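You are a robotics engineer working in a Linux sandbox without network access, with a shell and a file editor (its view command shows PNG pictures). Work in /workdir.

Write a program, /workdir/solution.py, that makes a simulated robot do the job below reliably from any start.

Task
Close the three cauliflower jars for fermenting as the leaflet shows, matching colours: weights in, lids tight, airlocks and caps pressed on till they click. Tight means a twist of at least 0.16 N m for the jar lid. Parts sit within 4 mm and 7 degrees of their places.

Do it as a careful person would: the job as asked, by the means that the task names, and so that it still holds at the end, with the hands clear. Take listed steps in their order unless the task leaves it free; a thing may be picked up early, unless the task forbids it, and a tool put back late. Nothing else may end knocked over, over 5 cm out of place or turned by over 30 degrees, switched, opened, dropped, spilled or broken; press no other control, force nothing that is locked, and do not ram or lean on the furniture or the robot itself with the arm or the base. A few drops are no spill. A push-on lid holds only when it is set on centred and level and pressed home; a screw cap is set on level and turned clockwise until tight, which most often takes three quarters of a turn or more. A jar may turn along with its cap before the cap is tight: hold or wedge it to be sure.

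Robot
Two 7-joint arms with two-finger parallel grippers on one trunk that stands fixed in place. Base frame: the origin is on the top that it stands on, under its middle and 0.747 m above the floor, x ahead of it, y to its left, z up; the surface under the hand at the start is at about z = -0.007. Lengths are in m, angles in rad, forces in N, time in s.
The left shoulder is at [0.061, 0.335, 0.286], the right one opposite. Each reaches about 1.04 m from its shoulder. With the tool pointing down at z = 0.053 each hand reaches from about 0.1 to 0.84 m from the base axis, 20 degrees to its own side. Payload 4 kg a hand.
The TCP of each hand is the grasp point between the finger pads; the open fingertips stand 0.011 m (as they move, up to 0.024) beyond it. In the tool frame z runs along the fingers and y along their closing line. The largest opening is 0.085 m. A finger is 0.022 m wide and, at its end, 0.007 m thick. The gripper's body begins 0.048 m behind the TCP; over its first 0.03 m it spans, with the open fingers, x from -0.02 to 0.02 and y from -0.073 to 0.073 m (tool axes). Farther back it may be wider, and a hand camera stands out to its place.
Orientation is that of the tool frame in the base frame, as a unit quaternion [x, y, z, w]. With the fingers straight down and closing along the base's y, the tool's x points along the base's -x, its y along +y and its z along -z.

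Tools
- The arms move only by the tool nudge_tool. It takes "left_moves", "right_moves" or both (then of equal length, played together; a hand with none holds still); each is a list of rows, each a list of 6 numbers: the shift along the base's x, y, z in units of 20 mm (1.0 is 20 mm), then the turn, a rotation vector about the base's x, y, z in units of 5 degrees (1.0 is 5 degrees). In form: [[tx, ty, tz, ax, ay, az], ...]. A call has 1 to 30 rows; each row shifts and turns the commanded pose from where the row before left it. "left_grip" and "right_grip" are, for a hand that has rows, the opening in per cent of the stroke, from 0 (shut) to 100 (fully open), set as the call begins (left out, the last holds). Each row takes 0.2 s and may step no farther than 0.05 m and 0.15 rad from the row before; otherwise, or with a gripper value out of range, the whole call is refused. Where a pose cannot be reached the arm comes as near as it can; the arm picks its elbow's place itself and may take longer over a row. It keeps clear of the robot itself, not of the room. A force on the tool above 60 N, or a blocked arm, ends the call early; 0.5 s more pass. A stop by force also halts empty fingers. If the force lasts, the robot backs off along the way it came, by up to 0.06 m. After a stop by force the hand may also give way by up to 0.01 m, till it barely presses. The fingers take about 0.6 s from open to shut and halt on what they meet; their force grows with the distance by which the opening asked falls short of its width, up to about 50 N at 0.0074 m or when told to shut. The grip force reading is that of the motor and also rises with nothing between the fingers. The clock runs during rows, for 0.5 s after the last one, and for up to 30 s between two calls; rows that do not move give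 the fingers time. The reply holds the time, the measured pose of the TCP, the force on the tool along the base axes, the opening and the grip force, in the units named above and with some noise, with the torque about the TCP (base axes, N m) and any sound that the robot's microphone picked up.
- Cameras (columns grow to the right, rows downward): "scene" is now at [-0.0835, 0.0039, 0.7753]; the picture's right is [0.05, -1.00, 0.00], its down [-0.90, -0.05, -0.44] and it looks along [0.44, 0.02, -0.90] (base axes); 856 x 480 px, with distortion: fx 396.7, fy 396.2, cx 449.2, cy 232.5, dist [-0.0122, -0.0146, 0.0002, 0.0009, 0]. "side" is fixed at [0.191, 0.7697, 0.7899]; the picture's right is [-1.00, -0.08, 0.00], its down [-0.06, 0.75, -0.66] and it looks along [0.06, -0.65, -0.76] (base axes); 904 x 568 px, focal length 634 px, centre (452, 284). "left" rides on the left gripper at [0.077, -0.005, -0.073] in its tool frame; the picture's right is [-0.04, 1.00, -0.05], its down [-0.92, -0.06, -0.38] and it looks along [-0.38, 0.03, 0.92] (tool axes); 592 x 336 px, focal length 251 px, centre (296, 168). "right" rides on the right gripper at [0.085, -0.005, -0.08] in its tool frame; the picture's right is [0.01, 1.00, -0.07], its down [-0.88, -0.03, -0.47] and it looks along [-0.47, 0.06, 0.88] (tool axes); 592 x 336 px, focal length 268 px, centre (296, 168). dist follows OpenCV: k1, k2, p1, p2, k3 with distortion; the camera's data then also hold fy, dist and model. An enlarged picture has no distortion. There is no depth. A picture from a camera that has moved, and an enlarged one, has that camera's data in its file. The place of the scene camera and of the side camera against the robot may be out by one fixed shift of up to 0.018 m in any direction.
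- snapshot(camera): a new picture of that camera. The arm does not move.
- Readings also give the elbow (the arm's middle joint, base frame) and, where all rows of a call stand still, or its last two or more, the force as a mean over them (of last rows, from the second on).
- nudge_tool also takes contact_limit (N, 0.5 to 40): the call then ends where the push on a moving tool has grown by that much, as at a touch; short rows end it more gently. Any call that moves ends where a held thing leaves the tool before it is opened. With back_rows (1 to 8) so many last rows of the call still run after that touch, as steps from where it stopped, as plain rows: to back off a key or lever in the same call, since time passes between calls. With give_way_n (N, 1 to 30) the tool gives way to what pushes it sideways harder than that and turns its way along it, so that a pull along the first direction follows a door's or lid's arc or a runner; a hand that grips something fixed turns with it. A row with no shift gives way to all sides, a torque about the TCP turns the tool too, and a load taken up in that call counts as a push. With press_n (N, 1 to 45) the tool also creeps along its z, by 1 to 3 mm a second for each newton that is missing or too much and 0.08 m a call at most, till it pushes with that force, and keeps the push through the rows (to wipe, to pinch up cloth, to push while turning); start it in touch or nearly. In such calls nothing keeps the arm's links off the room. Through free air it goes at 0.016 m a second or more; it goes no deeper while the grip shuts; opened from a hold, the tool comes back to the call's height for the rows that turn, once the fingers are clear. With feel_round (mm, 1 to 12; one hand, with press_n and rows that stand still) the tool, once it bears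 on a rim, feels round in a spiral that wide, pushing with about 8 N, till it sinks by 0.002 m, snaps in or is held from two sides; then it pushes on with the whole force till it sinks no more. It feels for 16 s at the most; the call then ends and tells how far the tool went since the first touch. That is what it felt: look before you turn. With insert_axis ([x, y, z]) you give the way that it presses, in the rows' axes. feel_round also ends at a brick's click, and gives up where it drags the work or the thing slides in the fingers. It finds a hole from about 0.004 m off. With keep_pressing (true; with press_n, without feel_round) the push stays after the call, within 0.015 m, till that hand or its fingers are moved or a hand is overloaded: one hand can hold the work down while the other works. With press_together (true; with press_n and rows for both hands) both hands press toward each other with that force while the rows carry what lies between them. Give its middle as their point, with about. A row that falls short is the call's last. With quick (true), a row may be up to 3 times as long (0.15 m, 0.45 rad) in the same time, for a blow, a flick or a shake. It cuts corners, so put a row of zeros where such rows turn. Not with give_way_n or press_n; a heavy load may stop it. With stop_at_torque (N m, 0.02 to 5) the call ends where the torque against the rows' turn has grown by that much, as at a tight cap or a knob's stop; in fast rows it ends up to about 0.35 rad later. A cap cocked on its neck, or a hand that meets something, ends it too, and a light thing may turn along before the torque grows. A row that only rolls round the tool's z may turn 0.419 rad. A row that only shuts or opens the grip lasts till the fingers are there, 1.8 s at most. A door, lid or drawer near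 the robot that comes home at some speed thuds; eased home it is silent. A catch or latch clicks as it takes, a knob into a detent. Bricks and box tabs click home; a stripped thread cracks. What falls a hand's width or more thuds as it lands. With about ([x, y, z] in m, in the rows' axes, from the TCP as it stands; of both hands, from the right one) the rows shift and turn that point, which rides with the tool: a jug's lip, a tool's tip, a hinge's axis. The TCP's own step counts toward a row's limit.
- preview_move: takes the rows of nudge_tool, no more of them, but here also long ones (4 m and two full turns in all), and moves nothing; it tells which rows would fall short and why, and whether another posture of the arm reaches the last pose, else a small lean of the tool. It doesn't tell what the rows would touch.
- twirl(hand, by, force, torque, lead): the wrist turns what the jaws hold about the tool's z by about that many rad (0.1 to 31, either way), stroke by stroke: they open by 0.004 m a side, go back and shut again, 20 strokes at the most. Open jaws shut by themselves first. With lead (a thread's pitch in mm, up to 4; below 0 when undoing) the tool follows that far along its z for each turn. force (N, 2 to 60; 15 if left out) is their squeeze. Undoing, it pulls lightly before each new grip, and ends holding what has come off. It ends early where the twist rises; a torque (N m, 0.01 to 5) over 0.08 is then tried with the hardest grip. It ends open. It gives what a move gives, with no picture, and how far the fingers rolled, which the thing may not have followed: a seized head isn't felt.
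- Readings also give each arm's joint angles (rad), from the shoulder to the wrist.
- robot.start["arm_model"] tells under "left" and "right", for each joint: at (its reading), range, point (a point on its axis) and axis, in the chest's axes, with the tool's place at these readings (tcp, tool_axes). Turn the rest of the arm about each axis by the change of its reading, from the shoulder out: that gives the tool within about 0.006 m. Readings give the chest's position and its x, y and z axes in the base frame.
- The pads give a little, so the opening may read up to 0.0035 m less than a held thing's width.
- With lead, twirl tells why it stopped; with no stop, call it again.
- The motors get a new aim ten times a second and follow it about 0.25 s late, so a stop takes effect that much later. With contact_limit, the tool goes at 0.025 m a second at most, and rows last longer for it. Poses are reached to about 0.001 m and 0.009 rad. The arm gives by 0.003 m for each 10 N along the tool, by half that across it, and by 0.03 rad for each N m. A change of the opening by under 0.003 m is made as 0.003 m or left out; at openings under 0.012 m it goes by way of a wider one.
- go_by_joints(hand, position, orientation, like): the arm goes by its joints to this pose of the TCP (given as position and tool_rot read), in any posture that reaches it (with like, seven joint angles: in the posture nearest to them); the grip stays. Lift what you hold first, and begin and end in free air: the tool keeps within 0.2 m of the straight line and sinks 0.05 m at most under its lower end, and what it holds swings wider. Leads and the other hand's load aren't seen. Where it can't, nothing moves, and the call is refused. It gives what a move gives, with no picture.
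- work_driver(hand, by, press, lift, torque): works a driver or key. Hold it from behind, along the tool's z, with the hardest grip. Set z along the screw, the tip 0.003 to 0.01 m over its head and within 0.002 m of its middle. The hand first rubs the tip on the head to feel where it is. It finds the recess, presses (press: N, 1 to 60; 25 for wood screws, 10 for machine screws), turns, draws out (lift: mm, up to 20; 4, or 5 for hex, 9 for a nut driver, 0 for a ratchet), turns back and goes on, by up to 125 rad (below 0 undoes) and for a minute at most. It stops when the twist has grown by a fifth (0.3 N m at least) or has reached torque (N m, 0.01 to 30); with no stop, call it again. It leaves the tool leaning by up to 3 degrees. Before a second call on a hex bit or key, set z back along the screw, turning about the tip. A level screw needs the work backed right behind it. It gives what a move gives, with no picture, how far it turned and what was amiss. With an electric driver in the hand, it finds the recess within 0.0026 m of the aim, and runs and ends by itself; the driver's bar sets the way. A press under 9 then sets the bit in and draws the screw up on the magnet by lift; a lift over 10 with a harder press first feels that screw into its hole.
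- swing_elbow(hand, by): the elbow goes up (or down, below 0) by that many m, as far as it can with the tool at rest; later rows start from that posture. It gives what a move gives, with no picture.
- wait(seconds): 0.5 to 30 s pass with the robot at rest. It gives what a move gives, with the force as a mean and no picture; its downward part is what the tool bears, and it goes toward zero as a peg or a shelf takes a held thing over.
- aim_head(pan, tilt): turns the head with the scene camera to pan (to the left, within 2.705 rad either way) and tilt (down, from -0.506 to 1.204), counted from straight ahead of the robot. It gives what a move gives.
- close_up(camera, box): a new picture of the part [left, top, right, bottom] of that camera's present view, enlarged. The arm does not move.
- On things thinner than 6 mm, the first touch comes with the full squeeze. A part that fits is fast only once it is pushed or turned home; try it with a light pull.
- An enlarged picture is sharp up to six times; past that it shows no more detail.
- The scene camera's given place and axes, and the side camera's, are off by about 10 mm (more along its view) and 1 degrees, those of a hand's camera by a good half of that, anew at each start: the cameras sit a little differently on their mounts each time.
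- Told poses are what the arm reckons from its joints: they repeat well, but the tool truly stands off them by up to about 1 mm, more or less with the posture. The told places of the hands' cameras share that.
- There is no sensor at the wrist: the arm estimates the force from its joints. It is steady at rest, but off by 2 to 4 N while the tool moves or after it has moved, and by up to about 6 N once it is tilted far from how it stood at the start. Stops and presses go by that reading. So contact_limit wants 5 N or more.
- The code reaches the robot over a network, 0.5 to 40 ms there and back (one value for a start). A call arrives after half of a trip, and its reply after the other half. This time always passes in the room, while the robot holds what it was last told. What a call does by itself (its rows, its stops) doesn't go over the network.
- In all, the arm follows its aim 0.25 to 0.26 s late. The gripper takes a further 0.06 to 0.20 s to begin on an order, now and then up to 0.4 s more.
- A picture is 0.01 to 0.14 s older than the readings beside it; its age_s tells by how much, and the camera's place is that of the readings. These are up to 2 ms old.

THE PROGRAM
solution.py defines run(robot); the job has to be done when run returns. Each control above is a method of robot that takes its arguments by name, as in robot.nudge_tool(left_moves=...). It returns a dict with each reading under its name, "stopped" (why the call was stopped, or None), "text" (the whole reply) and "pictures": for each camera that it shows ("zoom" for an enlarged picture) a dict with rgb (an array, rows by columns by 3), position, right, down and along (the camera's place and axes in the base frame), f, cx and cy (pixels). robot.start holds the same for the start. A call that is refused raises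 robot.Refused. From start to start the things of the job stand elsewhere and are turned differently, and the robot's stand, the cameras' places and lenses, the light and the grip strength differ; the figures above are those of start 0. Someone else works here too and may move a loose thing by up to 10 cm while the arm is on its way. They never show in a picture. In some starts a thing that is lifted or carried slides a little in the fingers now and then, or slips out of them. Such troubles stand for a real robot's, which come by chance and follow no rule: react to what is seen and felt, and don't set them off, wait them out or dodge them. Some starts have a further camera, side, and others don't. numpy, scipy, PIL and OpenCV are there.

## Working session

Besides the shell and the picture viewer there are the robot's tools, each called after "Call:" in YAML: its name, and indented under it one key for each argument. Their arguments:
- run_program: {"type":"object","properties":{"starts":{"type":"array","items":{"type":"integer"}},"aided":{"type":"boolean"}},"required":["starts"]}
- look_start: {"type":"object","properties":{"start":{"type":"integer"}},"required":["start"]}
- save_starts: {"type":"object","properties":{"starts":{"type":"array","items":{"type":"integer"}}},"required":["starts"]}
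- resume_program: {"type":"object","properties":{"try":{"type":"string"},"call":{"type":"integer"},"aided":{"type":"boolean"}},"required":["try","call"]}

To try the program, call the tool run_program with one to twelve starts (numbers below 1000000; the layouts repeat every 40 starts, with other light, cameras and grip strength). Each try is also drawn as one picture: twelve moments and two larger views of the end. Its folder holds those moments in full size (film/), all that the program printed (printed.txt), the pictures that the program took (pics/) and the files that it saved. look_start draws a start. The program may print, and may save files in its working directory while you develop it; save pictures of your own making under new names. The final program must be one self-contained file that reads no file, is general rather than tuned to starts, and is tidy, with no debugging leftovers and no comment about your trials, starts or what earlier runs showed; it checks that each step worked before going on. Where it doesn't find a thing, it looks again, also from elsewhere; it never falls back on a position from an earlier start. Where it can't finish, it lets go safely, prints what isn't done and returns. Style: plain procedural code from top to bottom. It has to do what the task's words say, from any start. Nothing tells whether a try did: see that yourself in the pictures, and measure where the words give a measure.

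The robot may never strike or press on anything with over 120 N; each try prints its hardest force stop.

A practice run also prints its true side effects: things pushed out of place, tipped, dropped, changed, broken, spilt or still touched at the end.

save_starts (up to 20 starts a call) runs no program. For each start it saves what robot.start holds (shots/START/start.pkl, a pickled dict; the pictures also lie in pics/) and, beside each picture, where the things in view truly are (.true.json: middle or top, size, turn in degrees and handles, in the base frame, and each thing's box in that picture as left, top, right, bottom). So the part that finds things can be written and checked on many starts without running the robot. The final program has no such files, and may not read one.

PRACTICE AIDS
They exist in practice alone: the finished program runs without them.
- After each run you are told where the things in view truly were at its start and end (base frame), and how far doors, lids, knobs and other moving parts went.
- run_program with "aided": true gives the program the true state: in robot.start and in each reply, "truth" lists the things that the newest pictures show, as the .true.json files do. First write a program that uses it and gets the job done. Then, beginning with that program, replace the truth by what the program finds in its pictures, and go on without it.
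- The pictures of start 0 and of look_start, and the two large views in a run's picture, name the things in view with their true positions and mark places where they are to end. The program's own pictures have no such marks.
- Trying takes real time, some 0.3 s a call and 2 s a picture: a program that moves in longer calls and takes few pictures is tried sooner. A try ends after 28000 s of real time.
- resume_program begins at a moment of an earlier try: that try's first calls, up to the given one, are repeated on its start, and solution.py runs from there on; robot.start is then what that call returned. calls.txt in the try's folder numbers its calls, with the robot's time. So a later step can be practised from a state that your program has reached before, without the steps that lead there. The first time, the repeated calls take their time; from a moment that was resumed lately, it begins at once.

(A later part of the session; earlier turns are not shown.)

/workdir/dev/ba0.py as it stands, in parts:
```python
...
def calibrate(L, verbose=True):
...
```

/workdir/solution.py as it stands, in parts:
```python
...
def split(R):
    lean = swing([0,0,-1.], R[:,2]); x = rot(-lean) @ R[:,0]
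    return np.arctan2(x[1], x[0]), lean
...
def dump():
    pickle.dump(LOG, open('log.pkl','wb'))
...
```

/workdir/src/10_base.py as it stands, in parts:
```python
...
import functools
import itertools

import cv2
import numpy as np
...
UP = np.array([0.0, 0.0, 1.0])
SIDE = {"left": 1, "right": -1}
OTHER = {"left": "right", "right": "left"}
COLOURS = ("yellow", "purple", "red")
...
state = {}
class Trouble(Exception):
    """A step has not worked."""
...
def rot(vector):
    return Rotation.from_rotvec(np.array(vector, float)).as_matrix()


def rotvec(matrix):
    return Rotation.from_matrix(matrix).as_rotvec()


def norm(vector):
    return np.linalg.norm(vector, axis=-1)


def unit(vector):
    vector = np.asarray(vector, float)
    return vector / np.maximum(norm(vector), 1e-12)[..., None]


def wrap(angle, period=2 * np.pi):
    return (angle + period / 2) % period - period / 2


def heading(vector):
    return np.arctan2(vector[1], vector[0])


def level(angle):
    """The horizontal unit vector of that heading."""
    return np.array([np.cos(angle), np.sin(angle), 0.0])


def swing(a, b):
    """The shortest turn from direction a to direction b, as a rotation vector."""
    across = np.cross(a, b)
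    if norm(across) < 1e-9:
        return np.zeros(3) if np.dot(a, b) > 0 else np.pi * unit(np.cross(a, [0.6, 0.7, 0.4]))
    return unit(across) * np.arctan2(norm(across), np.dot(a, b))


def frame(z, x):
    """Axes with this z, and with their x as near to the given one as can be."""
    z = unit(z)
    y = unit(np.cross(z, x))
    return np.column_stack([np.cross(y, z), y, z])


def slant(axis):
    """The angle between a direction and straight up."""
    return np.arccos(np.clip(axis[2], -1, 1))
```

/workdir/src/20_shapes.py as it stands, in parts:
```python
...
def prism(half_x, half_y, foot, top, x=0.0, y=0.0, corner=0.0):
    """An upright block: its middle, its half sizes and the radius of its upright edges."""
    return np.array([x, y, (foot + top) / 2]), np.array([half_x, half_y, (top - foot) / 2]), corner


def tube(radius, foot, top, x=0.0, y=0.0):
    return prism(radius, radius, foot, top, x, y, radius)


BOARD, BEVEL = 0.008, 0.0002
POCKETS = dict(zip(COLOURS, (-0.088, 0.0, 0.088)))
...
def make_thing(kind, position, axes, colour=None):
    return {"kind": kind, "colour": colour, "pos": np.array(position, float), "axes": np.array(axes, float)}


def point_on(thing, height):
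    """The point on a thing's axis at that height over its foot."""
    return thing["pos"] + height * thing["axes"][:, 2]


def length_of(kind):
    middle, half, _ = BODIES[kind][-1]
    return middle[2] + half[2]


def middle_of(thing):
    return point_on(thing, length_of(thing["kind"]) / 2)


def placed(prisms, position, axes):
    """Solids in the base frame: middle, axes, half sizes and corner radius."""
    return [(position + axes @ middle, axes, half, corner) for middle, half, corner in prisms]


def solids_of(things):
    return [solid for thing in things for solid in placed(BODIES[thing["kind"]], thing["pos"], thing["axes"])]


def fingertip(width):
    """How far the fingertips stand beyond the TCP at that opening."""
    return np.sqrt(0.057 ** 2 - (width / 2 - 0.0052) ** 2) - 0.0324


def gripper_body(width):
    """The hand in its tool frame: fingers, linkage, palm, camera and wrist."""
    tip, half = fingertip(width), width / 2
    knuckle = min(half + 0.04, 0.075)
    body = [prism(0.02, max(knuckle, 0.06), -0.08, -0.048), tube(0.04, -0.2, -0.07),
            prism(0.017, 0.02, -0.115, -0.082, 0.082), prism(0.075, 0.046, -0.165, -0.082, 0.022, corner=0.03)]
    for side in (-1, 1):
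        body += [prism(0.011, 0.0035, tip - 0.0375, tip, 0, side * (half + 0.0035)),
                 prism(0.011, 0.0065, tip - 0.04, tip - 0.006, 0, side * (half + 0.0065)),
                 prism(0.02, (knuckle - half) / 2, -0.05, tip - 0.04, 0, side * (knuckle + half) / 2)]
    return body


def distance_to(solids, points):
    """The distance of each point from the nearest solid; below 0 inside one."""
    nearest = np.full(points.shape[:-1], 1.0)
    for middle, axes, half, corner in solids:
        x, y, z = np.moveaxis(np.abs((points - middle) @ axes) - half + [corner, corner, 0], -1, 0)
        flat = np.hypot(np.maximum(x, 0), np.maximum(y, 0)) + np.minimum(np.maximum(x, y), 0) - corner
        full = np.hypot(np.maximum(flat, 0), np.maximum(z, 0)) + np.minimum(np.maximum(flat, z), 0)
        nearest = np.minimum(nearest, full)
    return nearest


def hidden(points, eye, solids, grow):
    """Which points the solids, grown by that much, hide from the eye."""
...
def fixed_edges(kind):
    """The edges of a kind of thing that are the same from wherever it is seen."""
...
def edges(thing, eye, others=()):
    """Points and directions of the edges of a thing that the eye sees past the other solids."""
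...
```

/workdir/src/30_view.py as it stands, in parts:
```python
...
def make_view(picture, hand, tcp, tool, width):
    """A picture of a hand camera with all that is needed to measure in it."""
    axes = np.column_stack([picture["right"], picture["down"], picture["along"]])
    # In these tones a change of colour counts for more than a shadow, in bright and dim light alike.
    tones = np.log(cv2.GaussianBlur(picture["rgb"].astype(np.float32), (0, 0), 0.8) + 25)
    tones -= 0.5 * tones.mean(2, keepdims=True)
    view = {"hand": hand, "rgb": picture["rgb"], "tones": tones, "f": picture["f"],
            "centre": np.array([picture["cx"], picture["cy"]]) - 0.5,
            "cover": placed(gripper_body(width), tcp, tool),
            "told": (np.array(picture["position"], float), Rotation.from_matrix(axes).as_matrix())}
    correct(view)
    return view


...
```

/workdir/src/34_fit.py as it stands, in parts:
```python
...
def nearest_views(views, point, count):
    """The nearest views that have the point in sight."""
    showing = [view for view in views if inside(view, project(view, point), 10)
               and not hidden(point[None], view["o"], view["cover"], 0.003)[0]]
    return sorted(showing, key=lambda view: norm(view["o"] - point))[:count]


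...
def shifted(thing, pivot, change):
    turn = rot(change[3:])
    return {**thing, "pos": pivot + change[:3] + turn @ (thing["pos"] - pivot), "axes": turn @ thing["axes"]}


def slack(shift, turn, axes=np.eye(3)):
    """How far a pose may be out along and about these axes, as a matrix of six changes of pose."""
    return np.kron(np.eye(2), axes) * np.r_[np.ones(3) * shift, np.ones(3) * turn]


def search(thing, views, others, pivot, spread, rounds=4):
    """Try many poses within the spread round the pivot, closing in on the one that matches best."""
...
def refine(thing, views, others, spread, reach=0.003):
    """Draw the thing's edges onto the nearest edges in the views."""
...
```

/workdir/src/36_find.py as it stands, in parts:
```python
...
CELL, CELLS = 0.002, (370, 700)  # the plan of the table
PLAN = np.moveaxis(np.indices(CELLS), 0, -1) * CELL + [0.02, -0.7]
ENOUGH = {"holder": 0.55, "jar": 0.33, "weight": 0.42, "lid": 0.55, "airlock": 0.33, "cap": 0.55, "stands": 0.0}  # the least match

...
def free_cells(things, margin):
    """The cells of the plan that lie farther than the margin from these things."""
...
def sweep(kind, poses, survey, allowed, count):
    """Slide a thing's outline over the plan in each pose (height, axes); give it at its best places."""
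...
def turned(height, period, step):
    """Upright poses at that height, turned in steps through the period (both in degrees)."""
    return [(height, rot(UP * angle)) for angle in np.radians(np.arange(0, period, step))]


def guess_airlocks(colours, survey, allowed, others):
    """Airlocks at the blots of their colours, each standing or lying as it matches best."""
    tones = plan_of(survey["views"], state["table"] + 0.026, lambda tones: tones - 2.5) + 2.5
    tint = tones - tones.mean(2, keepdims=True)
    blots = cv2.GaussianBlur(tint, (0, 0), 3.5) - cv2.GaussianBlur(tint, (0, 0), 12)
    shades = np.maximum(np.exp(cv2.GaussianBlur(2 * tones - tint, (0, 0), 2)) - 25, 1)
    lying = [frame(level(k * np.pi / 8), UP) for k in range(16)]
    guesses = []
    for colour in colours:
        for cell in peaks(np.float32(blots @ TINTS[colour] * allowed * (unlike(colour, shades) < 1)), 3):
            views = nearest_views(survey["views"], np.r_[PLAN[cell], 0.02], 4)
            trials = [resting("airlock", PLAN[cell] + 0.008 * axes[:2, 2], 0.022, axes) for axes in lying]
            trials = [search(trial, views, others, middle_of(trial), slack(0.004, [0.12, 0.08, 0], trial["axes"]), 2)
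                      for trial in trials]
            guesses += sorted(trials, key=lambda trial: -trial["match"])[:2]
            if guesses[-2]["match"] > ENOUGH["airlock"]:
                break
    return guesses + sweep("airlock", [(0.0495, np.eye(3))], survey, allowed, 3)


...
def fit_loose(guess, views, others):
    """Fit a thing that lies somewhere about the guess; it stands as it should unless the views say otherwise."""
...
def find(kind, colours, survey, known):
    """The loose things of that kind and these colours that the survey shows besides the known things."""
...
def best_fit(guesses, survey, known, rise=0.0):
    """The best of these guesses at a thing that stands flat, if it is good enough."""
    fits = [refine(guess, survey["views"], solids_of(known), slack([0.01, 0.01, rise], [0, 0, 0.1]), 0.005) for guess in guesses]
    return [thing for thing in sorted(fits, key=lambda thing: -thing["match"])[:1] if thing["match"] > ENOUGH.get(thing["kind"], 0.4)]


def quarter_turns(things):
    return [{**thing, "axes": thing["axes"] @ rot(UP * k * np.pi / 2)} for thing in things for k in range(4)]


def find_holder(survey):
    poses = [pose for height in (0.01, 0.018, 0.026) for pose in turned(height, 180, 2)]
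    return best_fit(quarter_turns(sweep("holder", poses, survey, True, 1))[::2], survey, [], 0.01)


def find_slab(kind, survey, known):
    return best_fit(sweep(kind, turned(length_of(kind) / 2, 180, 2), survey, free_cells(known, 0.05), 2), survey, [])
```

```bash
cd /workdir; sed -i 's/0\.0995/0.0905/g' src/20_shapes.py
sed -i 's/tones = np.log(cv2.GaussianBlur(picture\["rgb"\].astype(np.float32), (0, 0), 0.8) + 25)/tones = 1.5 * np.log(cv2.GaussianBlur(picture["rgb"].astype(np.float32), (0, 0), 0.8) \/ 180 + 1 \/ 3)/' src/30_view.py
python3 - <<'EOF'
s=open('src/36_find.py').read()
s=s.replace('lambda tones: tones - 2.5) + 2.5','lambda tones: tones)').replace('np.maximum(np.exp(cv2.GaussianBlur(2 * tones - tint, (0, 0), 2)) - 25, 1)','np.maximum(np.exp(cv2.GaussianBlur(2 * tones - tint, (0, 0), 2) / 1.5) - 1 / 3, 0.01)').replace('"weight": 0.42','"weight": 0.3')
s=s.replace('''def find_slab(kind, survey, known):
    return best_fit(sweep(kind, turned(length_of(kind) / 2, 180, 2), survey, free_cells(known, 0.05), 2), survey, [])
''','''def find_slab(kind, survey, known):
    return best_fit(sweep(kind, turned(length_of(kind) / 2, 180, 2), survey, free_cells(known, 0.07), 3), survey, [])


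def find_leaflet(cloud, known):
    """The solid of the leaflet, which leans back: the slanting plane with most of the room's points on it."""
    points = cloud[(cloud[:, 2] > state["table"] + 0.02) & (cloud[:, 0] > 0.2) & (distance_to(solids_of(known), cloud) > 0.02)]
    dice, best = np.random.default_rng(0), points[:0]
    for _ in range(300 * (len(points) > 12)):
        a, b, c = dice.choice(points, 3, replace=False)
        normal = unit(np.cross(b - a, c - a))
        on_it = points[np.abs((points - a) @ normal) < 0.004]
        if 0.2 < abs(normal[2]) < 0.8 and len(on_it) > len(best):
            best = on_it
    if len(best) < 12:
        return []
    axes = frame(np.linalg.svd(best - best.mean(0), full_matrices=False)[2][2], UP)
    ends = np.percentile((best - best.mean(0)) @ axes[:, 1], [2, 98])
    middle = best.mean(0) + axes @ [(0.14 - best[:, 2].mean()) / axes[2, 0], ends.mean(), 0]
    return placed([prism(0.15 / axes[2, 0], np.ptp(ends) / 2 + 0.05, -0.006, 0.006)], middle, axes)
''')
open('src/36_find.py','w').write(s)
s=open('src/20_shapes.py').read()
s=s.replace('tube(0.04, -0.2, -0.07),','tube(0.045, -0.35, -0.075),').replace('prism(0.017, 0.02, -0.115, -0.082, 0.082), prism(0.075, 0.046, -0.165, -0.082, 0.022, corner=0.03)]','prism(0.079, 0.022, -0.125, -0.072, 0.025), prism(0.062, 0.048, -0.165, -0.125, 0.022)]')
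open('src/20_shapes.py','w').write(s)
s=open('src/10_base.py').read()
s=s.replace('import itertools\n','import itertools\nimport re\n')
open('src/10_base.py','w').write(s)
s=open('src/30_view.py').read()
s=s.replace('placed(gripper_body(width), tcp, tool)','placed(fingers(width), tcp, tool)')
open('src/30_view.py','w').write(s)
s=open('src/20_shapes.py').read()
a=s.index('def gripper_body'); b=s.index('def distance_to')
s=s[:a]+'''def fingers(width):
    """The fingers and their linkage in the tool's frame."""
    tip, half = fingertip(width), width / 2
    knuckle = min(half + 0.04, 0.075)
    return [part for side in (-1, 1) for part in (
        prism(0.011, 0.0035, tip - 0.0375, tip, 0, side * (half + 0.0035)),
        prism(0.011, 0.0065, tip - 0.04, tip - 0.006, 0, side * (half + 0.0065)),
        prism(0.02, (knuckle - half) / 2, -0.05, tip - 0.04, 0, side * (knuckle + half) / 2))]


# The rest of the hand: palm, camera with its bracket, camera module and wrist.
HAND_BODY = [prism(0.02, 0.06, -0.08, -0.048), prism(0.079, 0.022, -0.125, -0.072, 0.025),
             prism(0.062, 0.048, -0.165, -0.125, 0.022), tube(0.045, -0.35, -0.075)]


@functools.cache
def hand_dots(width):
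    """Points all through the hand at that opening, in the tool's frame."""
    clouds = []
    for parts, step in ((fingers(width), (0.007, 0.007, 0.015)), (HAND_BODY, (0.015, 0.015, 0.06))):
        for middle, half, corner in parts:
            grid = np.array(list(itertools.product(*(np.linspace(-h, h, int(2 * h / s) + 2) for h, s in zip(half, step)))))
            clouds.append(middle + (grid[norm(grid[:, :2]) < corner + 0.003] if corner else grid))
    return np.vstack(clouds)


'''+s[b:]
open('src/20_shapes.py','w').write(s)
EOF
cat > src/40_arms.py <<'EOF'


# ---------------------------------------------------------------- the arms

UPPER_ARM, FOREARM, WRIST = 0.4208, 0.3143, 0.3095
WIDE = 0.085
STILL = [0.0] * 6


def call(name, **arguments):
    reply = getattr(state["robot"], name)(**arguments)
    if "left_position" in reply:
        state["now"] = reply
    state["clicked"] |= bool(re.search("heard:.*(snap|click)", reply["text"]))
    return reply


def pose(hand):
    return np.array(state["now"][hand + "_position"]), Rotation.from_quat(state["now"][hand + "_tool_rot"]).as_matrix()


def opening(hand):
    return min(max(state["now"][hand + "_gripper_width"], 0.0), WIDE)


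def shoulder(hand):
    return np.array([0.06, 0.33 * SIDE[hand], 0.286])


def pointing_down(hand, position, turn):
    """Tool axes with the fingers straight down and the camera turned by that much from the side away from the shoulder."""
    return frame(-UP, level(heading(position - shoulder(hand)) + turn))


def posture(hand, position, axes):
    """The joint angles for that pose with the elbow up; where it is out of reach, they are out of their ranges."""
    wrist = position - WRIST * axes[:, 2] - shoulder(hand)
    bend = np.arccos(np.clip((wrist @ wrist - UPPER_ARM ** 2 - FOREARM ** 2) / (2 * UPPER_ARM * FOREARM), -1, 1))
    stoop = slant(unit(wrist)) - np.arctan2(FOREARM * np.sin(bend), UPPER_ARM + FOREARM * np.cos(bend))
    rest = rot([0, -stoop - bend, 0]) @ rot(-heading(wrist) * UP) @ axes
    twist = wrap(heading(rest[:, 2]), np.pi)
    flex = np.arctan2(rest[:, 2] @ level(twist), rest[2, 2])
    roll = heading(rot([0, -flex, 0]) @ rot(-twist * UP) @ rest[:, 0])
    side = -SIDE[hand]
    return np.array([side * heading(wrist), stoop, 0.0, bend, side * twist, flex, side * wrap(np.pi - roll)])


def in_range(joints):
    return 0.5 < joints[3] < 2.5 and np.all(np.abs(joints) < [1.7, 2.0, 1.0, 2.5, 2.0, 1.95, 2.9])


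def tool_at(hand, joints):
    """The pose of the TCP in a posture with the elbow up."""
    side = -SIDE[hand]
    upper = rot(side * joints[0] * UP) @ rot([0, joints[1], 0])
    fore = upper @ rot([0, joints[3], 0])
    axes = fore @ rot(side * joints[4] * UP) @ rot([0, joints[5], 0]) @ rot((np.pi - side * joints[6]) * UP)
    return shoulder(hand) + (UPPER_ARM * upper + FOREARM * fore + WRIST * axes)[:, 2], axes


def nudge(hand, rows, grip=None, **limits):
    """Play rows with one hand; give the reason if they were stopped."""
    if grip is not None:
        limits[hand + "_grip"] = float(np.clip(100 * grip / WIDE, 0, 100))
    return call("nudge_tool", **{hand + "_moves": np.array(rows, float).tolist()}, **limits)["stopped"]


def move(hand, position, axes, grip=None, pace=0.04, **limits):
    """Move straight toward a pose, by the pace in each row; give the reason if the move was stopped."""
    here, now = pose(hand)
    way, turn = position - here, rotvec(axes @ now.T)
    count = int(min(max(norm(way) / pace, norm(turn) / 0.12) + 1, 30))
    return nudge(hand, [np.r_[way / 0.02, np.degrees(turn) / 5] / count] * count, grip, **limits)


def reach(hand, position, axes, grip=None, within=0.003):
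    """Move straight to a pose through free air."""
    for _ in range(4):
        here, now = pose(hand)
        if grip is None and norm(position - here) < within and norm(rotvec(axes @ now.T)) < 15 * within:
            return
        if stopped := move(hand, position, axes, grip):
            raise Trouble(stopped)
        grip = None
    if norm(position - pose(hand)[0]) > 0.004:
        raise Trouble("the arm falls short")


def set_grip(hand, width):
    nudge(hand, [STILL], width)


def carried(hand, position, axes):
    """The hand's load as it would stand with the TCP in that pose, as a list of one thing or none."""
    return [{**thing, "pos": position + axes @ thing["hold"][0], "axes": axes @ thing["hold"][1]}
            for thing in state["things"] if thing.get("hand") == hand]


def bulk(hand, position, axes, width):
    """Points all through the hand and round its load, with the TCP in that pose."""
    load = [thing["pos"] + fixed_edges(thing["kind"])[::3, :3] @ thing["axes"].T for thing in carried(hand, position, axes)]
    return np.vstack([position + hand_dots(round(width, 3)) @ axes.T] + load)


def standing(*but):
    """The things on the table, but these."""
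    return [thing for thing in state["things"] if not thing.get("hand") and not any(thing is other for other in but)]


def travel(hand, position, axes, grip=None, within=0.003):
    """Go to a pose by way of the free air over the things."""
    solids = solids_of(standing()) + state["leaflet"]
    ends, width = (pose(hand), (position, axes)), opening(hand)
    floor = max([0.06] + [point_on(thing, length_of(thing["kind"]))[2] for thing in standing()]) + 0.03
    for floor in floor + np.arange(0, 0.3, 0.02):
        start, goal = ((at + max(floor - bulk(hand, at, way, width)[:, 2].min(), 0) * UP, way) for at, way in ends)
        route = np.linspace(posture(hand, *start), posture(hand, *goal), 14)
        swept = np.array([bulk(hand, *tool_at(hand, joints), width)[::2] for joints in route])
        if distance_to(solids, swept).min() > 0.025 and swept[..., 2].min() > 0.07:
            break
    reach(hand, *start, within=0.01)
    try:
        stopped = call("go_by_joints", hand=hand, position=goal[0].tolist(), like=route[-1].tolist(),
                       orientation=Rotation.from_matrix(axes).as_quat().tolist())["stopped"]
    except state["robot"].Refused as refusal:
        stopped = str(refusal)
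    if stopped:
        raise Trouble(stopped)
    reach(hand, position, axes, grip, within)


def parking(hand):
    position = np.array([0.3, 0.04 + 0.39 * SIDE[hand], 0.32])
    return position, frame(-UP, level(0))


def park(hand):
    if norm(pose(hand)[0] - parking(hand)[0]) > 0.01:
        travel(hand, *parking(hand))


def eye_of(hand, position, axes):
    return position + axes @ state["camera"][hand]["offset"]


def look(hand, point=None, size=1.0):
    """A view from the hand's camera, enlarged so that it is that high at the point."""
    camera, (position, axes) = state["camera"][hand], pose(hand)
    corner, box = np.zeros(2), camera["size"]
    if point is not None:
        local = (point - eye_of(hand, position, axes)) @ axes @ camera["axes"]
        box = box * np.clip(camera["f"] * size / local[2] / box[1], 0.2, 1)
        corner = np.clip(camera["f"] * local[:2] / local[2] + (camera["size"] - box) / 2, 0, camera["size"] - box)
    picture = call("close_up", camera=hand, box=np.r_[corner, corner + box].tolist())["pictures"]["zoom"]
    return make_view(picture, hand, *pose(hand), opening(hand))


def begin(robot):
    state.clear()
    state.update(robot=robot, now=robot.start, clicked=False, table=-0.005, things=[], boards=[], leaflet=[],
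                 camera={}, mount={hand: np.zeros(6) for hand in SIDE})
    for hand in SIDE:
        picture, (position, axes) = robot.start["pictures"][hand], pose(hand)
        state["camera"][hand] = {"offset": (picture["position"] - position) @ axes, "f": picture["f"],
                                 "axes": axes.T @ np.column_stack([picture[key] for key in ("right", "down", "along")]),
                                 "size": np.array(picture["rgb"].shape[1::-1], float)}
EOF
cat > src/50_survey.py <<'EOF'


# ---------------------------------------------------------------- taking stock

STEPS = ("jar", "weight", "lid", "airlock", "cap")
SEAT = {"jar": 0.014, "weight": 0.103, "lid": 0.109, "airlock": 0.1275, "cap": 0.1875}  # the foot's height at the end


def look_round(hand, place):
    """Four views from over that place, with the wrist a quarter turn further for each."""
    position = np.r_[np.clip(place[:2], [0.3, -0.31], [0.4, 0.36]), 0.3]
    way = 1 if SIDE[hand] * state["now"][hand + "_joint angles"][6] < 0 else -1
    travel(hand, position, pointing_down(hand, position, way * 0.75 * np.pi), WIDE)
    views = [look(hand)]
    for _ in range(3):
        nudge(hand, [[0, 0, 0, 0, 0, -4.5 * way]] * 4 + [STILL])
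        views.append(look(hand))
    return views


def look_aslant(hand):
    """Two views straight down on the hand's side of the table, for which the tool leans."""
    views, camera = [], state["camera"][hand]
    for y in (0.38, 0.2):
        eye = np.array([0.33, y * SIDE[hand], 0.4])
        way = 1 if (SIDE[hand] * state["now"][hand + "_joint angles"][6] < 0) == (y > 0.3) else -1
        axes = pointing_down(hand, eye, 1.4 * way) @ rot(swing(camera["axes"][:, 2], UP))
        travel(hand, eye - axes @ camera["offset"], axes)
        views.append(look(hand))
    return views


def things_of(kind):
    return [thing for thing in state["things"] if thing["kind"] == kind]


def missing(kind):
    """The colours in which no part of that kind is known; the weights have none."""
    colours = [thing["colour"] for thing in things_of(kind)]
    return [None] * (3 - len(colours)) if kind == "weight" else [colour for colour in COLOURS if colour not in colours]


def find_missing(survey, kinds=("lid", "jar", "cap", "weight", "airlock")):
    for kind in kinds:
        if missing(kind):
            state["things"] += find(kind, missing(kind), survey, standing())


def first_survey():
    """Calibrate the cameras and find everything on the table."""
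    views = []
    for hand in sorted(SIDE, key=lambda hand: abs(pose(hand)[0][1])):
        position, axes = pose(hand)
        reach(hand, np.r_[position[:2], max(position[2], 0.32)], axes)
        views += look_round(hand, [0.34, 0.33 * SIDE[hand]])
    for hand in SIDE:
        views += look_aslant(hand) + look_round(hand, [0.38, 0.06])
        park(hand)
    cloud, survey = calibrate(views), {"views": views}
    things = state["things"] = find_holder(survey)
    if not things:
        raise Trouble("the jar holder isn't to be seen")
    state["table"] = things[0]["pos"][2] = things[0]["pos"][2] + 0.0007  # its top edges are rounded
    things += find_slab("press", survey, things)
    for kind in ("large board", "small board"):
        state["boards"] += find_slab(kind, survey, things + state["boards"])
    find_missing(survey, ("lid", "jar", "cap", "weight"))
    stands = [{**board, "kind": "stands"} for board in state["boards"] if board["kind"] == "large board"]
    things += best_fit(quarter_turns(stands), survey, things)
    find_missing(survey, ("airlock",))
    state["leaflet"] = find_leaflet(cloud, things)


def seat(kind, colour):
    """The part of that kind as it is to stand in the end on the jar of that colour."""
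    holder = things_of("holder")[0]
    return make_thing(kind, holder["pos"] + holder["axes"] @ [POCKETS[colour], 0, SEAT[kind]], holder["axes"])


def follow_holder(survey):
    """If the holder has been moved, move what it holds along with it."""
    holder = things_of("holder")[0]
    for found in find_holder(survey):
        change = np.r_[(found["pos"] - holder["pos"])[:2], 0, rotvec(found["axes"] @ holder["axes"].T)]
        if norm(change[:3]) > 0.003 or norm(change[3:]) > 0.03:
            for thing in [thing for thing in state["things"] if thing.get("jar")] + [holder]:
                thing.update(shifted(thing, holder["pos"], change))


def take_stock(place):
    """Look for the loose parts anew, first round that place and then all over the table, till none is missing."""
    views = []
    for place in [place] + sorted([(0.34, 0.33), (0.34, -0.3), (0.36, 0.03)], key=lambda other: abs(other[1] - place[1])):
        hand = "left" if place[1] > 0 else "right"
        park(OTHER[hand])
        views += look_round(hand, place)
        survey = {"views": views}
        follow_holder(survey)
        for thing in [thing for thing in standing() if thing["kind"] in STEPS and not thing.get("jar")]:
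            if len(nearest_views(views, middle_of(thing), 3)) == 3:
                fit = fit_loose(thing, views, solids_of(standing(thing)))
                if fit["match"] > ENOUGH[thing["kind"]]:
                    thing.update(fit)
                else:
                    state["things"] = standing(thing)
        find_missing(survey)
        if not any(missing(kind) for kind in STEPS):
            return
EOF
cat > src/60_plan.py <<'EOF'


# ---------------------------------------------------------------- choosing how to hold a part

# How wide each part is between the pads, and how far over its foot the pads end.
GRIP = {"jar": (0.058, 0.055), "weight": (0.015, 0.0105), "lid": (0.055, 0.004), "airlock": (0.031, 0.044), "cap": (0.038, 0.003)}


def upright_grasps(thing, leans=(0, 0.12, 0.24, 0.36, 0.48, 0.6)):
    """Grasps from the part's top, with the tool leaning by these angles about its closing line."""
    width, height = GRIP[thing["kind"]]
    axis, count = thing["axes"][:, 2], 4 if thing["kind"] == "jar" else 24
    for turn, lean, side in itertools.product(np.arange(count) * 2 * np.pi / count, leans, (1, -1)):
        if lean > 0 or side > 0:
            toward = thing["axes"] @ level(turn)
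            axes = frame(-np.cos(lean) * axis - np.sin(lean) * toward, side * toward)
            lowest = point_on(thing, height) + (0.011 - 0.012 * np.sin(lean)) * toward
            position = lowest - axes @ [0.011 * side, 0, fingertip(width)]
            yield {"pos": position, "axes": axes, "width": width, "cost": 2 * lean, "way": "upright"}


def lying_grasps(thing):
    """Grasps of a lying airlock: across its body or, where that is hemmed in, by its two ends."""
    axis = thing["axes"][:, 2]
    for side, roll in itertools.product((1, -1), (0, 0.25, -0.25)):
        down = -rot(roll * axis) @ frame(axis, UP)[:, 0]
        for along, lean in itertools.product((0.029, 0.036, 0.044, 0.052), (0, 0.2, -0.2, 0.4, -0.4)):
            axes = frame(down + lean * axis, -side * axis)
            position = point_on(thing, along) + (0.007 - fingertip(0.031)) * axes[:, 2]
            cost = 2 * abs(roll) + 2 * abs(lean) + 30 * (along - 0.029) + 0.3 * (side < 0)
            yield {"pos": position, "axes": axes, "width": 0.031, "cost": cost, "way": "across"}
        axes = frame(down, side * np.cross(axis, down))
        position = middle_of(thing) + (0.0125 - 0.011 * abs(roll) - fingertip(0.069)) * down
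        yield {"pos": position, "axes": axes, "width": 0.069, "cost": 4 + 2 * abs(roll), "way": "ends"}


def crowding(hand, position, axes, widths, things):
    """The cost of the hand's nearness, at these openings, to the things, the table and the other hand."""
    points = position + np.vstack([hand_dots(round(width, 3)) for width in widths]) @ axes.T
    solids = solids_of(things) + state["leaflet"] + placed(HAND_BODY + fingers(WIDE), *parking(OTHER[hand]))
    solids = [solid for solid in solids if norm((solid[0] - position)[:2]) < norm(solid[2]) + 0.3]
    floor = min(points[:, 2].min() - state["table"], distance_to(solids_of(state["boards"]), points).min())
    gap = min(distance_to(solids, points).min(), 10 * floor - 0.01 if floor > 0.001 else floor - 0.001)
    # The room is known to be free only as far out as things stand on the table.
    limit = np.min([thing["pos"][1] for thing in state["boards"] + things_of("press")] + [-0.3]) - 0.09
    beyond = max(limit - points[:, 1].min(), 0)
    return np.interp(gap, [-0.02, 0, 0.002, 0.004, 0.012], [60, 10, 3, 1, 0]) + 40 * beyond


def strain(hand, position, axes):
    """The cost of that pose for the arm."""
    postures = [posture(hand, position + rise * UP, axes) for rise in (-0.003, 0.1)]
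    if not all(in_range(joints) for joints in postures):
        return 1000
    roll = postures[0][6]
    return slant(-axes[:, 2]) + 0.05 * abs(roll) + 0.05 * abs(roll - state["now"][hand + "_joint angles"][6])


def lookout(thing, grasp):
    """Where the TCP waits over a grasp while the camera checks the part."""
    top = (thing["pos"] + fixed_edges(thing["kind"])[:, :3] @ thing["axes"].T)[:, 2].max()
    lowest = (grasp["pos"] + hand_dots(grasp["width"]) @ grasp["axes"].T)[:, 2].min()
    return grasp["pos"] + (max(top + 0.015, state["table"] + 0.05) - lowest) * UP


def choose_grasp(hand, thing, grasps):
    """The grasp that is easiest, clearest of other things and unlike those that have failed."""
    options = []
    for grasp in grasps:
        failed = sum(3 * abs(grasp["axes"][:, 1] @ axes[:, 1]) ** 8 * np.exp(-norm(grasp["pos"] - at) / 0.015)
                     for at, axes in state.setdefault("failed", []))
        cost = grasp["cost"] + strain(hand, grasp["pos"], grasp["axes"]) + failed
        options += [{**grasp, "open": grasp["width"] + gap, "cost": cost + extra} for gap, extra in ((0.016, 0), (0.008, 0.5))]
    best = {"cost": 40}
    for grasp in sorted(options, key=lambda grasp: grasp["cost"]):
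        if grasp["cost"] >= best["cost"]:
            break
        grasp["cost"] += crowding(hand, grasp["pos"], grasp["axes"], (grasp["width"], grasp["open"]), standing(thing, *under(thing)))
        if grasp["cost"] < best["cost"]:
            eye = eye_of(hand, lookout(thing, grasp), grasp["axes"])
            grasp["cost"] += 4 * hidden(edges(thing, eye)[0], eye, solids_of(standing(thing, *under(thing))), 0.0).mean()
            best = min(best, grasp, key=lambda grasp: grasp["cost"])
    if "pos" not in best:
        raise Trouble("there is no room for the fingers")
    return best


def under(thing):
    """The parts on the same jar as this one."""
    return [other for other in state["things"] if thing.get("jar") and other.get("jar") == thing["jar"]]


def tool_for(thing, goal):
    """The pose of the TCP that brings the held thing to the goal's pose."""
    axes = goal["axes"] @ thing["hold"][1].T
    return goal["pos"] - axes @ thing["hold"][0], axes


def choose_turn(hand, thing, goal, things):
    """The goal, turned about its axis as suits the arm and leaves room among the things for the hand."""
    def cost(goal):
        position, axes = tool_for(thing, goal)
        return strain(hand, position, axes) + crowding(hand, position, axes, (opening(hand) + 0.012,), things)

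    count = 4 if thing["kind"] == "jar" else 16
    return min(({**goal, "axes": goal["axes"] @ rot(2 * np.pi * k / count * UP)} for k in range(count)), key=cost)
EOF
cat > src/70_handle.py <<'EOF'


# ---------------------------------------------------------------- handling a part

TOUCH = 7  # N


def view_of(hand, thing):
    return look(hand, middle_of(thing), 0.06 + length_of(thing["kind"]))


def check(thing, views, others, spread):
    """The thing's pose as the views show it, close to where it is thought to be."""
    fit = refine(search(thing, views, others, middle_of(thing), spread, 3), views, others, spread, 0.0012)
    if fit["match"] < 0.75 * ENOUGH[thing["kind"]]:
        raise Trouble(f"the {thing['kind']} isn't where it should be")
    return fit


def take_hold(hand, thing):
    """Note how the thing lies in the hand."""
    position, axes = pose(hand)
    thing.update(hand=hand, hold=((thing["pos"] - position) @ axes, axes.T @ thing["axes"]))


def check_hold(thing):
    """See whether the thing has slid in the fingers, and how it lies in them now."""
    hand = thing["hand"]
    position, axes = pose(hand)
    thing.update(carried(hand, position, axes)[0])
    if opening(hand) < 0.006:
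        raise Trouble("it has slipped out of the fingers")
    views = [view_of(hand, thing)]
    kept = refine(thing, views, [], slack([0.001, 0.0003, 0.0002], 0.002, axes), 0.0012)
    spread = slack([0.004, 0.0003, 0.004], [0.01, 0.12, 0.01], axes)
    slid = refine(search(thing, views, [], position, spread, 5), views, [], spread, 0.0012)
    thing.update(slid if slid["match"] > kept["match"] + 0.06 else kept)
    if thing["match"] < 0.6 * ENOUGH[thing["kind"]]:
        raise Trouble("it lies askew in the fingers")
    take_hold(hand, thing)


def close_on(hand, thing, grasp):
    """Go from the lookout into the grasp, which moves with the part as the camera now sees it, and shut the fingers."""
    lying = slant(thing["axes"][:, 2]) > 1
    spread = slack([0.003, 0.003, 0], [0, 0, 0.1 * (lying or thing["kind"] == "jar")])
    fit = check(thing, [view_of(hand, thing)], solids_of(standing(thing)), spread)
    turn = fit["axes"] @ thing["axes"].T
    position, axes = fit["pos"] + turn @ (grasp["pos"] - thing["pos"]), turn @ grasp["axes"]
    thing.update(fit)
    if norm(position - grasp["pos"]) > 0.006:
        raise Trouble("it has been moved")
    reach(hand, np.r_[position[:2], pose(hand)[0][2]], axes, within=0.0006)
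    if move(hand, position, axes, pace=0.004, contact_limit=TOUCH):
        if pose(hand)[0][2] > position[2] + 0.003:
            state["failed"].append((position, axes))
            raise Trouble("a finger has met something")
        position = pose(hand)[0] + 0.002 * UP
    reach(hand, position, axes, within=0.0006)
    set_grip(hand, 0)
    if abs(opening(hand) - grasp["width"]) > 0.004:
        state["failed"].append((position, axes))
        set_grip(hand, grasp["open"])
        raise Trouble("the fingers have missed it")


def pick(thing):
    """Pick up a loose part; give the way in which it is held."""
    hand = "left" if thing["pos"][1] > 0 else "right"
    grasp = choose_grasp(hand, thing, upright_grasps(thing) if slant(thing["axes"][:, 2]) < 0.8 else lying_grasps(thing))
    park(OTHER[hand])
    travel(hand, lookout(thing, grasp), grasp["axes"], grasp["open"])
    close_on(hand, thing, grasp)
    take_hold(hand, thing)
    return grasp["way"]


def let_go(thing, gap=0.012, back=None):
    """Open the fingers by that gap and draw the hand back, straight up unless told otherwise."""
    hand = thing["hand"]
    position, axes = pose(hand)
    thing.update(carried(hand, position, axes)[0], hand=None)
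    set_grip(hand, opening(hand) + gap)
    reach(hand, position + (0.03 * UP if back is None else back), axes)


def put_aside(thing):
    """Set the held thing down, as it lies in the hand, on the nearest flat and free spot."""
    hand = thing["hand"]
    position, axes = pose(hand)
    spots = np.dstack([PLAN, np.full(CELLS, state["table"] + BOARD / 2)])[::5, ::5].reshape(-1, 3)
    spots = spots[(np.abs(spots[:, 0] - 0.35) < 0.15) & (np.abs(spots[:, 1] - 0.16 * SIDE[hand]) < 0.2)]
    room = distance_to(solids_of(standing()) + state["leaflet"], spots + 0.01 * UP)
    ring = np.array([0.045 * level(k * np.pi / 6) for k in range(12)])
    on_board = (distance_to(solids_of(state["boards"]), spots[:, None] + ring) < 0).mean(1)
    awkward = (on_board % 1 > 0) | (norm((spots - shoulder(hand))[:, :2]) < 0.27)
    best = np.argmin(norm(spots - position) - 20 * np.minimum(room, 0.065) + awkward)
    lowest = bulk(hand, np.zeros(3), axes, opening(hand))[:, 2].min()
    goal = np.r_[spots[best, :2], state["table"] + BOARD * np.ceil(on_board[best]) - lowest]
    travel(hand, goal + 0.02 * UP, axes)
    move(hand, goal - 0.01 * UP, axes, pace=0.002, contact_limit=TOUCH)
    let_go(thing)


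def hand_over(thing):
    """Pass a part that is held across its axis to the other hand, which takes it from its top."""
    giver, taker = thing["hand"], OTHER[thing["hand"]]
    axis = unit([0, SIDE[taker], 1])
    own_z = thing["hold"][1][2]
    goal = make_thing(thing["kind"], [0.36, -0.07 * SIDE[taker], 0.31], frame(axis, -UP) @ rot(-heading(own_z) * UP))
    travel(giver, *tool_for(thing, goal))
    check_hold(thing)
    width, height = GRIP[thing["kind"]]
    across = pose(giver)[1][:, 1]
    axes = frame(-thing["axes"][:, 2], across * np.sign(across[0]))
    position = point_on(thing, height + fingertip(width))
    travel(taker, position - 0.12 * axes[:, 2], axes)
    reach(taker, position - 0.04 * axes[:, 2], axes, width + 0.014)
    check_hold(thing)
    position = point_on(thing, height + fingertip(width))
    reach(taker, position - 0.04 * axes[:, 2], axes, within=0.0006)
    if move(taker, position, axes, pace=0.004, contact_limit=TOUCH):
        raise Trouble("the other hand can't get round it")
    set_grip(taker, 0)
    if abs(opening(taker) - width) > 0.004:
        raise Trouble("the other hand has missed it")
    let_go(thing, back=-0.06 * pose(giver)[1][:, 2])
    thing.update(pos=pose(taker)[0] + (height + fingertip(width)) * pose(taker)[1][:, 2], axes=pose(taker)[1] * [1, -1, -1])
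    take_hold(taker, thing)
    park(giver)
EOF
cat > src/80_job.py <<'EOF'


# ---------------------------------------------------------------- the job

# For each part: how far over its final height it rests when it is only set on, and how far it has gone in by then.
FIT = {"jar": (0.0, 0.022), "weight": (0.0, 0.021), "lid": (0.006, 0.009), "airlock": (0.001, 0.0115), "cap": (0.001, 0.008)}
GOES_ON = {"weight": "jar", "lid": "jar", "airlock": "lid", "cap": "airlock"}


def on_jar(kind, colour):
    return next((thing for thing in things_of(kind) if thing.get("jar") == colour), None)


def aim(thing, colour, goal):
    """The goal for the held part, as the hand's camera sees what it goes on."""
    hand, kind = thing["hand"], thing["kind"]
    base = on_jar(GOES_ON[kind], colour) if kind in GOES_ON else things_of("holder")[0]
    views = [look(hand, goal["pos"] + FIT[kind][1] * UP, 0.2 if kind == "jar" else 0.09)]
    others = solids_of(standing(base) + carried(hand, *pose(hand)))
    base.update(check(base, views, others, slack([0.002, 0.002, 0], [0, 0, 0.02] if kind == "jar" else 0.003)))
    if kind == "jar":
        rest = seat(kind, colour)
        turn = wrap(heading(rest["axes"][:, 0]) - heading(goal["axes"][:, 0]), np.pi / 2)
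        return {**goal, "pos": rest["pos"], "axes": rot(turn * UP) @ goal["axes"]}
    return {**goal, "pos": np.r_[point_on(base, length_of(base["kind"]))[:2], goal["pos"][2]]}


def set_on(thing, colour):
    """Bring the held part to its place and lower it till it rests there."""
    hand, kind = thing["hand"], thing["kind"]
    proud, depth = FIT[kind]
    goal = seat(kind, colour)
    goal["pos"] += proud * UP
    goal = choose_turn(hand, thing, goal, [other for other in standing() if other.get("jar") != colour])
    for attempt, (x, y) in enumerate([(0, 0), (0, 0), (1, 0), (-1, 0), (0, 1), (0, -1)]):
        position, axes = tool_for(thing, goal)
        ahead = unit(axes[:, 0] * [1, 1, 0])
        (reach if attempt else travel)(hand, position + (depth + 0.04) * UP - 0.03 * ahead, axes)
        check_hold(thing)
        goal = aim(thing, colour, goal)
        position, axes = tool_for(thing, goal)
        position += 0.002 * (x * ahead + y * np.cross(UP, ahead))
        reach(hand, position + (depth + 0.008) * UP, axes, within=0.0004)
        touched = move(hand, position - 0.004 * UP, axes, pace=0.002, contact_limit=TOUCH)
        if opening(hand) < 0.006:
            raise Trouble("it has slipped out of the fingers")
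        if pose(hand)[0][2] - position[2] < 0.5 * depth:
            thing["jar"] = colour
            return
        reach(hand, position + (depth + 0.02) * UP, axes)
    raise Trouble("it doesn't go in")


def press(hand):
    """Press down, harder each time, till there is a click."""
    position, axes = pose(hand)
    for force in (22, 33, 45, 45):
        nudge(hand, [STILL] * 8, press_n=force)
        if state["clicked"]:
            return
    raise Trouble("there was no click")


def tighten(hand, lid):
    """Take the lid from straight above and screw it down."""
    lid.update(pos=np.r_[lid["pos"][:2], seat("lid", lid["jar"])["pos"][2] + FIT["lid"][0]], axes=np.eye(3))
    grasp = choose_grasp(hand, lid, upright_grasps(lid, (0,)))
    travel(hand, lookout(lid, grasp), grasp["axes"], grasp["open"])
    close_on(hand, lid, grasp)
    for _ in range(3):
        if "torque asked" in call("twirl", hand=hand, by=14, force=30, torque=0.35, lead=4)["text"]:
            break
    else:
        raise Trouble("it doesn't get tight")
    lid["pos"] = lid["pos"] - FIT["lid"][0] * UP


def press_cap(hand, cap):
    """Press on the middle of the cap with the shut fingertips."""
    cap.update(pos=np.r_[cap["pos"][:2], seat("cap", cap["jar"])["pos"][2] + FIT["cap"][0]], axes=np.eye(3))
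    axes = frame(-UP, pose(hand)[1][:, 0])
    reach(hand, point_on(cap, 0.065), axes)
    set_grip(hand, 0.003)
    cap.update(check(cap, [view_of(hand, cap)], [], slack([0.002, 0.002, 0], 0)))
    position = point_on(cap, length_of("cap") + fingertip(0.003))
    reach(hand, position + 0.003 * UP, axes, within=0.0006)
    press(hand)
    reach(hand, position + 0.03 * UP, axes)


def fit_part(kind, colour):
    """Fetch a part and fit it for the jar of that colour."""
    loose = [thing for thing in things_of(kind) if thing["colour"] in (colour, None) and not thing.get("jar")]
    if not loose:
        raise Trouble("it isn't to be seen")
    thing = state["part"] = loose[0]
    way = pick(thing)
    if way == "ends":
        put_aside(thing)
        way = pick(thing)
    if way == "across":
        hand_over(thing)
    hand, state["clicked"] = thing["hand"], False
    set_on(thing, colour)
    if kind == "airlock":
        press(hand)
    let_go(thing, 0.005 if kind == "weight" else 0.012)
    if kind == "lid":
        tighten(hand, thing)
    elif kind == "cap":
        press_cap(hand, thing)
    thing.update(pos=np.r_[thing["pos"][:2], seat(kind, colour)["pos"][2]], axes=seat(kind, colour)["axes"], done=True)


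def recover():
    """Free the hands after a trouble and find the parts again."""
    for hand in SIDE:
        position, axes = pose(hand)
        for thing in [thing for thing in state["things"] if thing.get("hand") == hand]:
            thing.update(carried(hand, position, axes)[0])
            if opening(hand) < 0.006:
                thing["hand"] = None
    for thing in [thing for thing in state["things"] if thing.get("hand")]:
        park(OTHER[thing["hand"]])
        put_aside(thing)
    state["things"] = standing(state["part"])
    take_stock(state["part"]["pos"])


def run(robot):
    begin(robot)
    first_survey()
    if any(missing(kind) for kind in STEPS):
        take_stock((0.36, -0.2))
    for kind, colour in itertools.product(STEPS, COLOURS):
        for attempt in range(3):
            try:
                fit_part(kind, colour)
                break
            except Trouble as trouble:
                print(f"The {kind} for the {colour} jar: {trouble}.")
                recover()
        else:
            break
    for hand in SIDE:
        park(hand)
EOF
cat > dev/trace.py <<'EOF'


# ======== development harness ========
import sys as _sys, os as _os, pickle as _pickle, time as _time, traceback as _tb
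np.set_printoptions(precision=1, suppress=True, linewidth=220)
cv2.setNumThreads(1)
_D = {'n': 0, 'k': 0, 'truth': [], 'out': None}
def _log(*a): print('%4d %6.1f' % (_D['n'], state['now']['time']), *a, file=_D['out'])
def _kind(t):
    n = t['name']
    return 'holder' if 'holder' in n else 'lid' if 'lid' in n else 'cap' if 'cap' in n else 'weight' if 'weight' in n else 'airlock' if n == 'airlock' else 'jar' if 'jar' in n else n
def _err(t):
    c = [x for x in _D['truth'] if _kind(x) == t['kind']]
    s = 'm%.2f t%.0f' % (t.get('match', 0), np.degrees(slant(t['axes'][:, 2])))
    if not c: return s + ' at %s' % (middle_of(t) * 1000).round()
    x = min(c, key=lambda x: norm(x['centre'] - middle_of(t)))
    return s + '/%d e%s' % (x['tilt'], (middle_of(t) - x['centre']) * 1000)
def _save(tag, **k):
    _D['k'] += 1
    if 'views' in k: k['views'] = [{**{a: b for a, b in v.items() if a not in ('tones', 'field', 'worth', 'rgb')}, 'png': cv2.imencode('.png', v['rgb'])[1]} for v in k['views']]
    _pickle.dump({**k, 'truth': _D['truth'], 'state': {a: b for a, b in state.items() if a not in ('robot', 'now')}}, open('v%04d_%s.pkl' % (_D['n'], tag), 'wb'))
def _wrap(name):
    def deco(f):
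        g = globals()[name]; globals()[name] = lambda *a, **k: f(g, *a, **k)
    return deco
@_wrap('call')
def _(g, name, **k):
    _D['n'] += 1
    r = g(name, **k)
    if r.get('truth') and name == 'close_up': _D['truth'] = r['truth']
    extra = [l[:200] for l in r['text'].split('\n') if not l.startswith(('left_', 'right_', 'chest', 'head', 'time', 'left joints', 'right joints', 'truth', 'stops so', 'stopped in'))]
    h = k.get('hand') or ('left' if 'left_moves' in k else 'right')
    if name != 'close_up' and (r['stopped'] or 'heard' in r['text'] or name == 'twirl' or 'press_n' in k):
        _log('     ', name, h, k.get('press_n', ''), np.array(r[h + '_position']) * 1000, 'F', np.array(r[h + '_force']), 'w', r[h + '_gripper_width'], *[e.replace('the force on the tool changed by as much as was asked', 'touch') for e in extra])
    return r
@_wrap('look')
def _(g, *a, **k):
    _D['view'] = g(*a, **k); return _D['view']
@_wrap('check')
def _(g, thing, views, others, spread, *a):
    f = None
    try:
        f = g(thing, views, others, spread, *a); _log('   check', thing['kind'], 'd', (middle_of(f) - middle_of(thing)) * 1000, _err(f)); return f
    except Trouble: _log('   check FAILED', thing['kind'], _err(thing)); raise
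    finally: _save('check', views=views, thing=thing, fit=f, others=others, spread=spread)
@_wrap('check_hold')
def _(g, thing, *a):
    h = thing['hold']; before = carried(thing['hand'], *pose(thing['hand']))[0]
    try: return g(thing, *a)
    finally:
        _log('   hold', thing['kind'], 'd', (thing['hold'][0] - h[0]) * 1000, np.degrees(rotvec(thing['hold'][1] @ h[1].T)), _err(thing), 'w', opening(thing['hand']))
        _save('hold', views=[_D['view']], thing=before, fit=thing, others=[], pose=pose(thing['hand']))
@_wrap('choose_grasp')
def _(g, hand, thing, *a):
    t = _time.process_time(); r = g(hand, thing, *a)
    _log('   grasp', hand, r['way'], 'at', r['pos'] * 1000, 'lean %.0f open %.3f cost %.1f cpu %.1f' % (np.degrees(slant(-r['axes'][:, 2])), r['open'], r['cost'], _time.process_time() - t)); return r
@_wrap('find_missing')
def _(g, survey, *a):
    old = list(state['things']); g(survey, *a)
    _D['truth'] = list({(t['name'], tuple(t['centre'])): t for v in survey['views'] for t in v.get('truth', [])}.values())
    new = [t for t in state['things'] if not any(t is o for o in old)]
    _log('   found', *(['%s %s %s;' % (t['kind'], t['colour'], _err(t)) for t in new] if len(new) < 5 else [len(new)]), 'missing', [(k, missing(k)) for k in STEPS if missing(k)])
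    _save('survey', views=survey['views'])
@_wrap('make_view')
def _(g, *a): return {**g(*a), 'truth': _D['truth']}
@_wrap('fit_part')
def _(g, kind, colour, *a):
    _log('PART', kind, colour, 'cpu %.0f' % _time.process_time()); _save('part')
    try: return g(kind, colour, *a)
    except Trouble as e: _log('TROUBLE', kind, colour, e, [f.name for f in _tb.extract_tb(e.__traceback__) if f.name not in ('_', '<lambda>')]); raise
@_wrap('run')
def _(g, robot):
    _D['out'] = open('out.txt', 'w', buffering=1)
    g(robot); _log('END cpu %.0f' % _time.process_time())
EOF
cat > build.sh <<'EOF'
#!/bin/sh
# build.sh [dev]: joins the sources into solution.py
cd /workdir
if [ "$1" = dev ]; then cat src/[0-9]*.py dev/trace.py $2 > solution.py; else cat src/[0-9]*.py > solution.py; fi
python3 -c "exec(open('solution.py').read())" && wc -l solution.py
EOF
chmod +x build.sh; ./build.sh dev
```

```text
1436 solution.py
```

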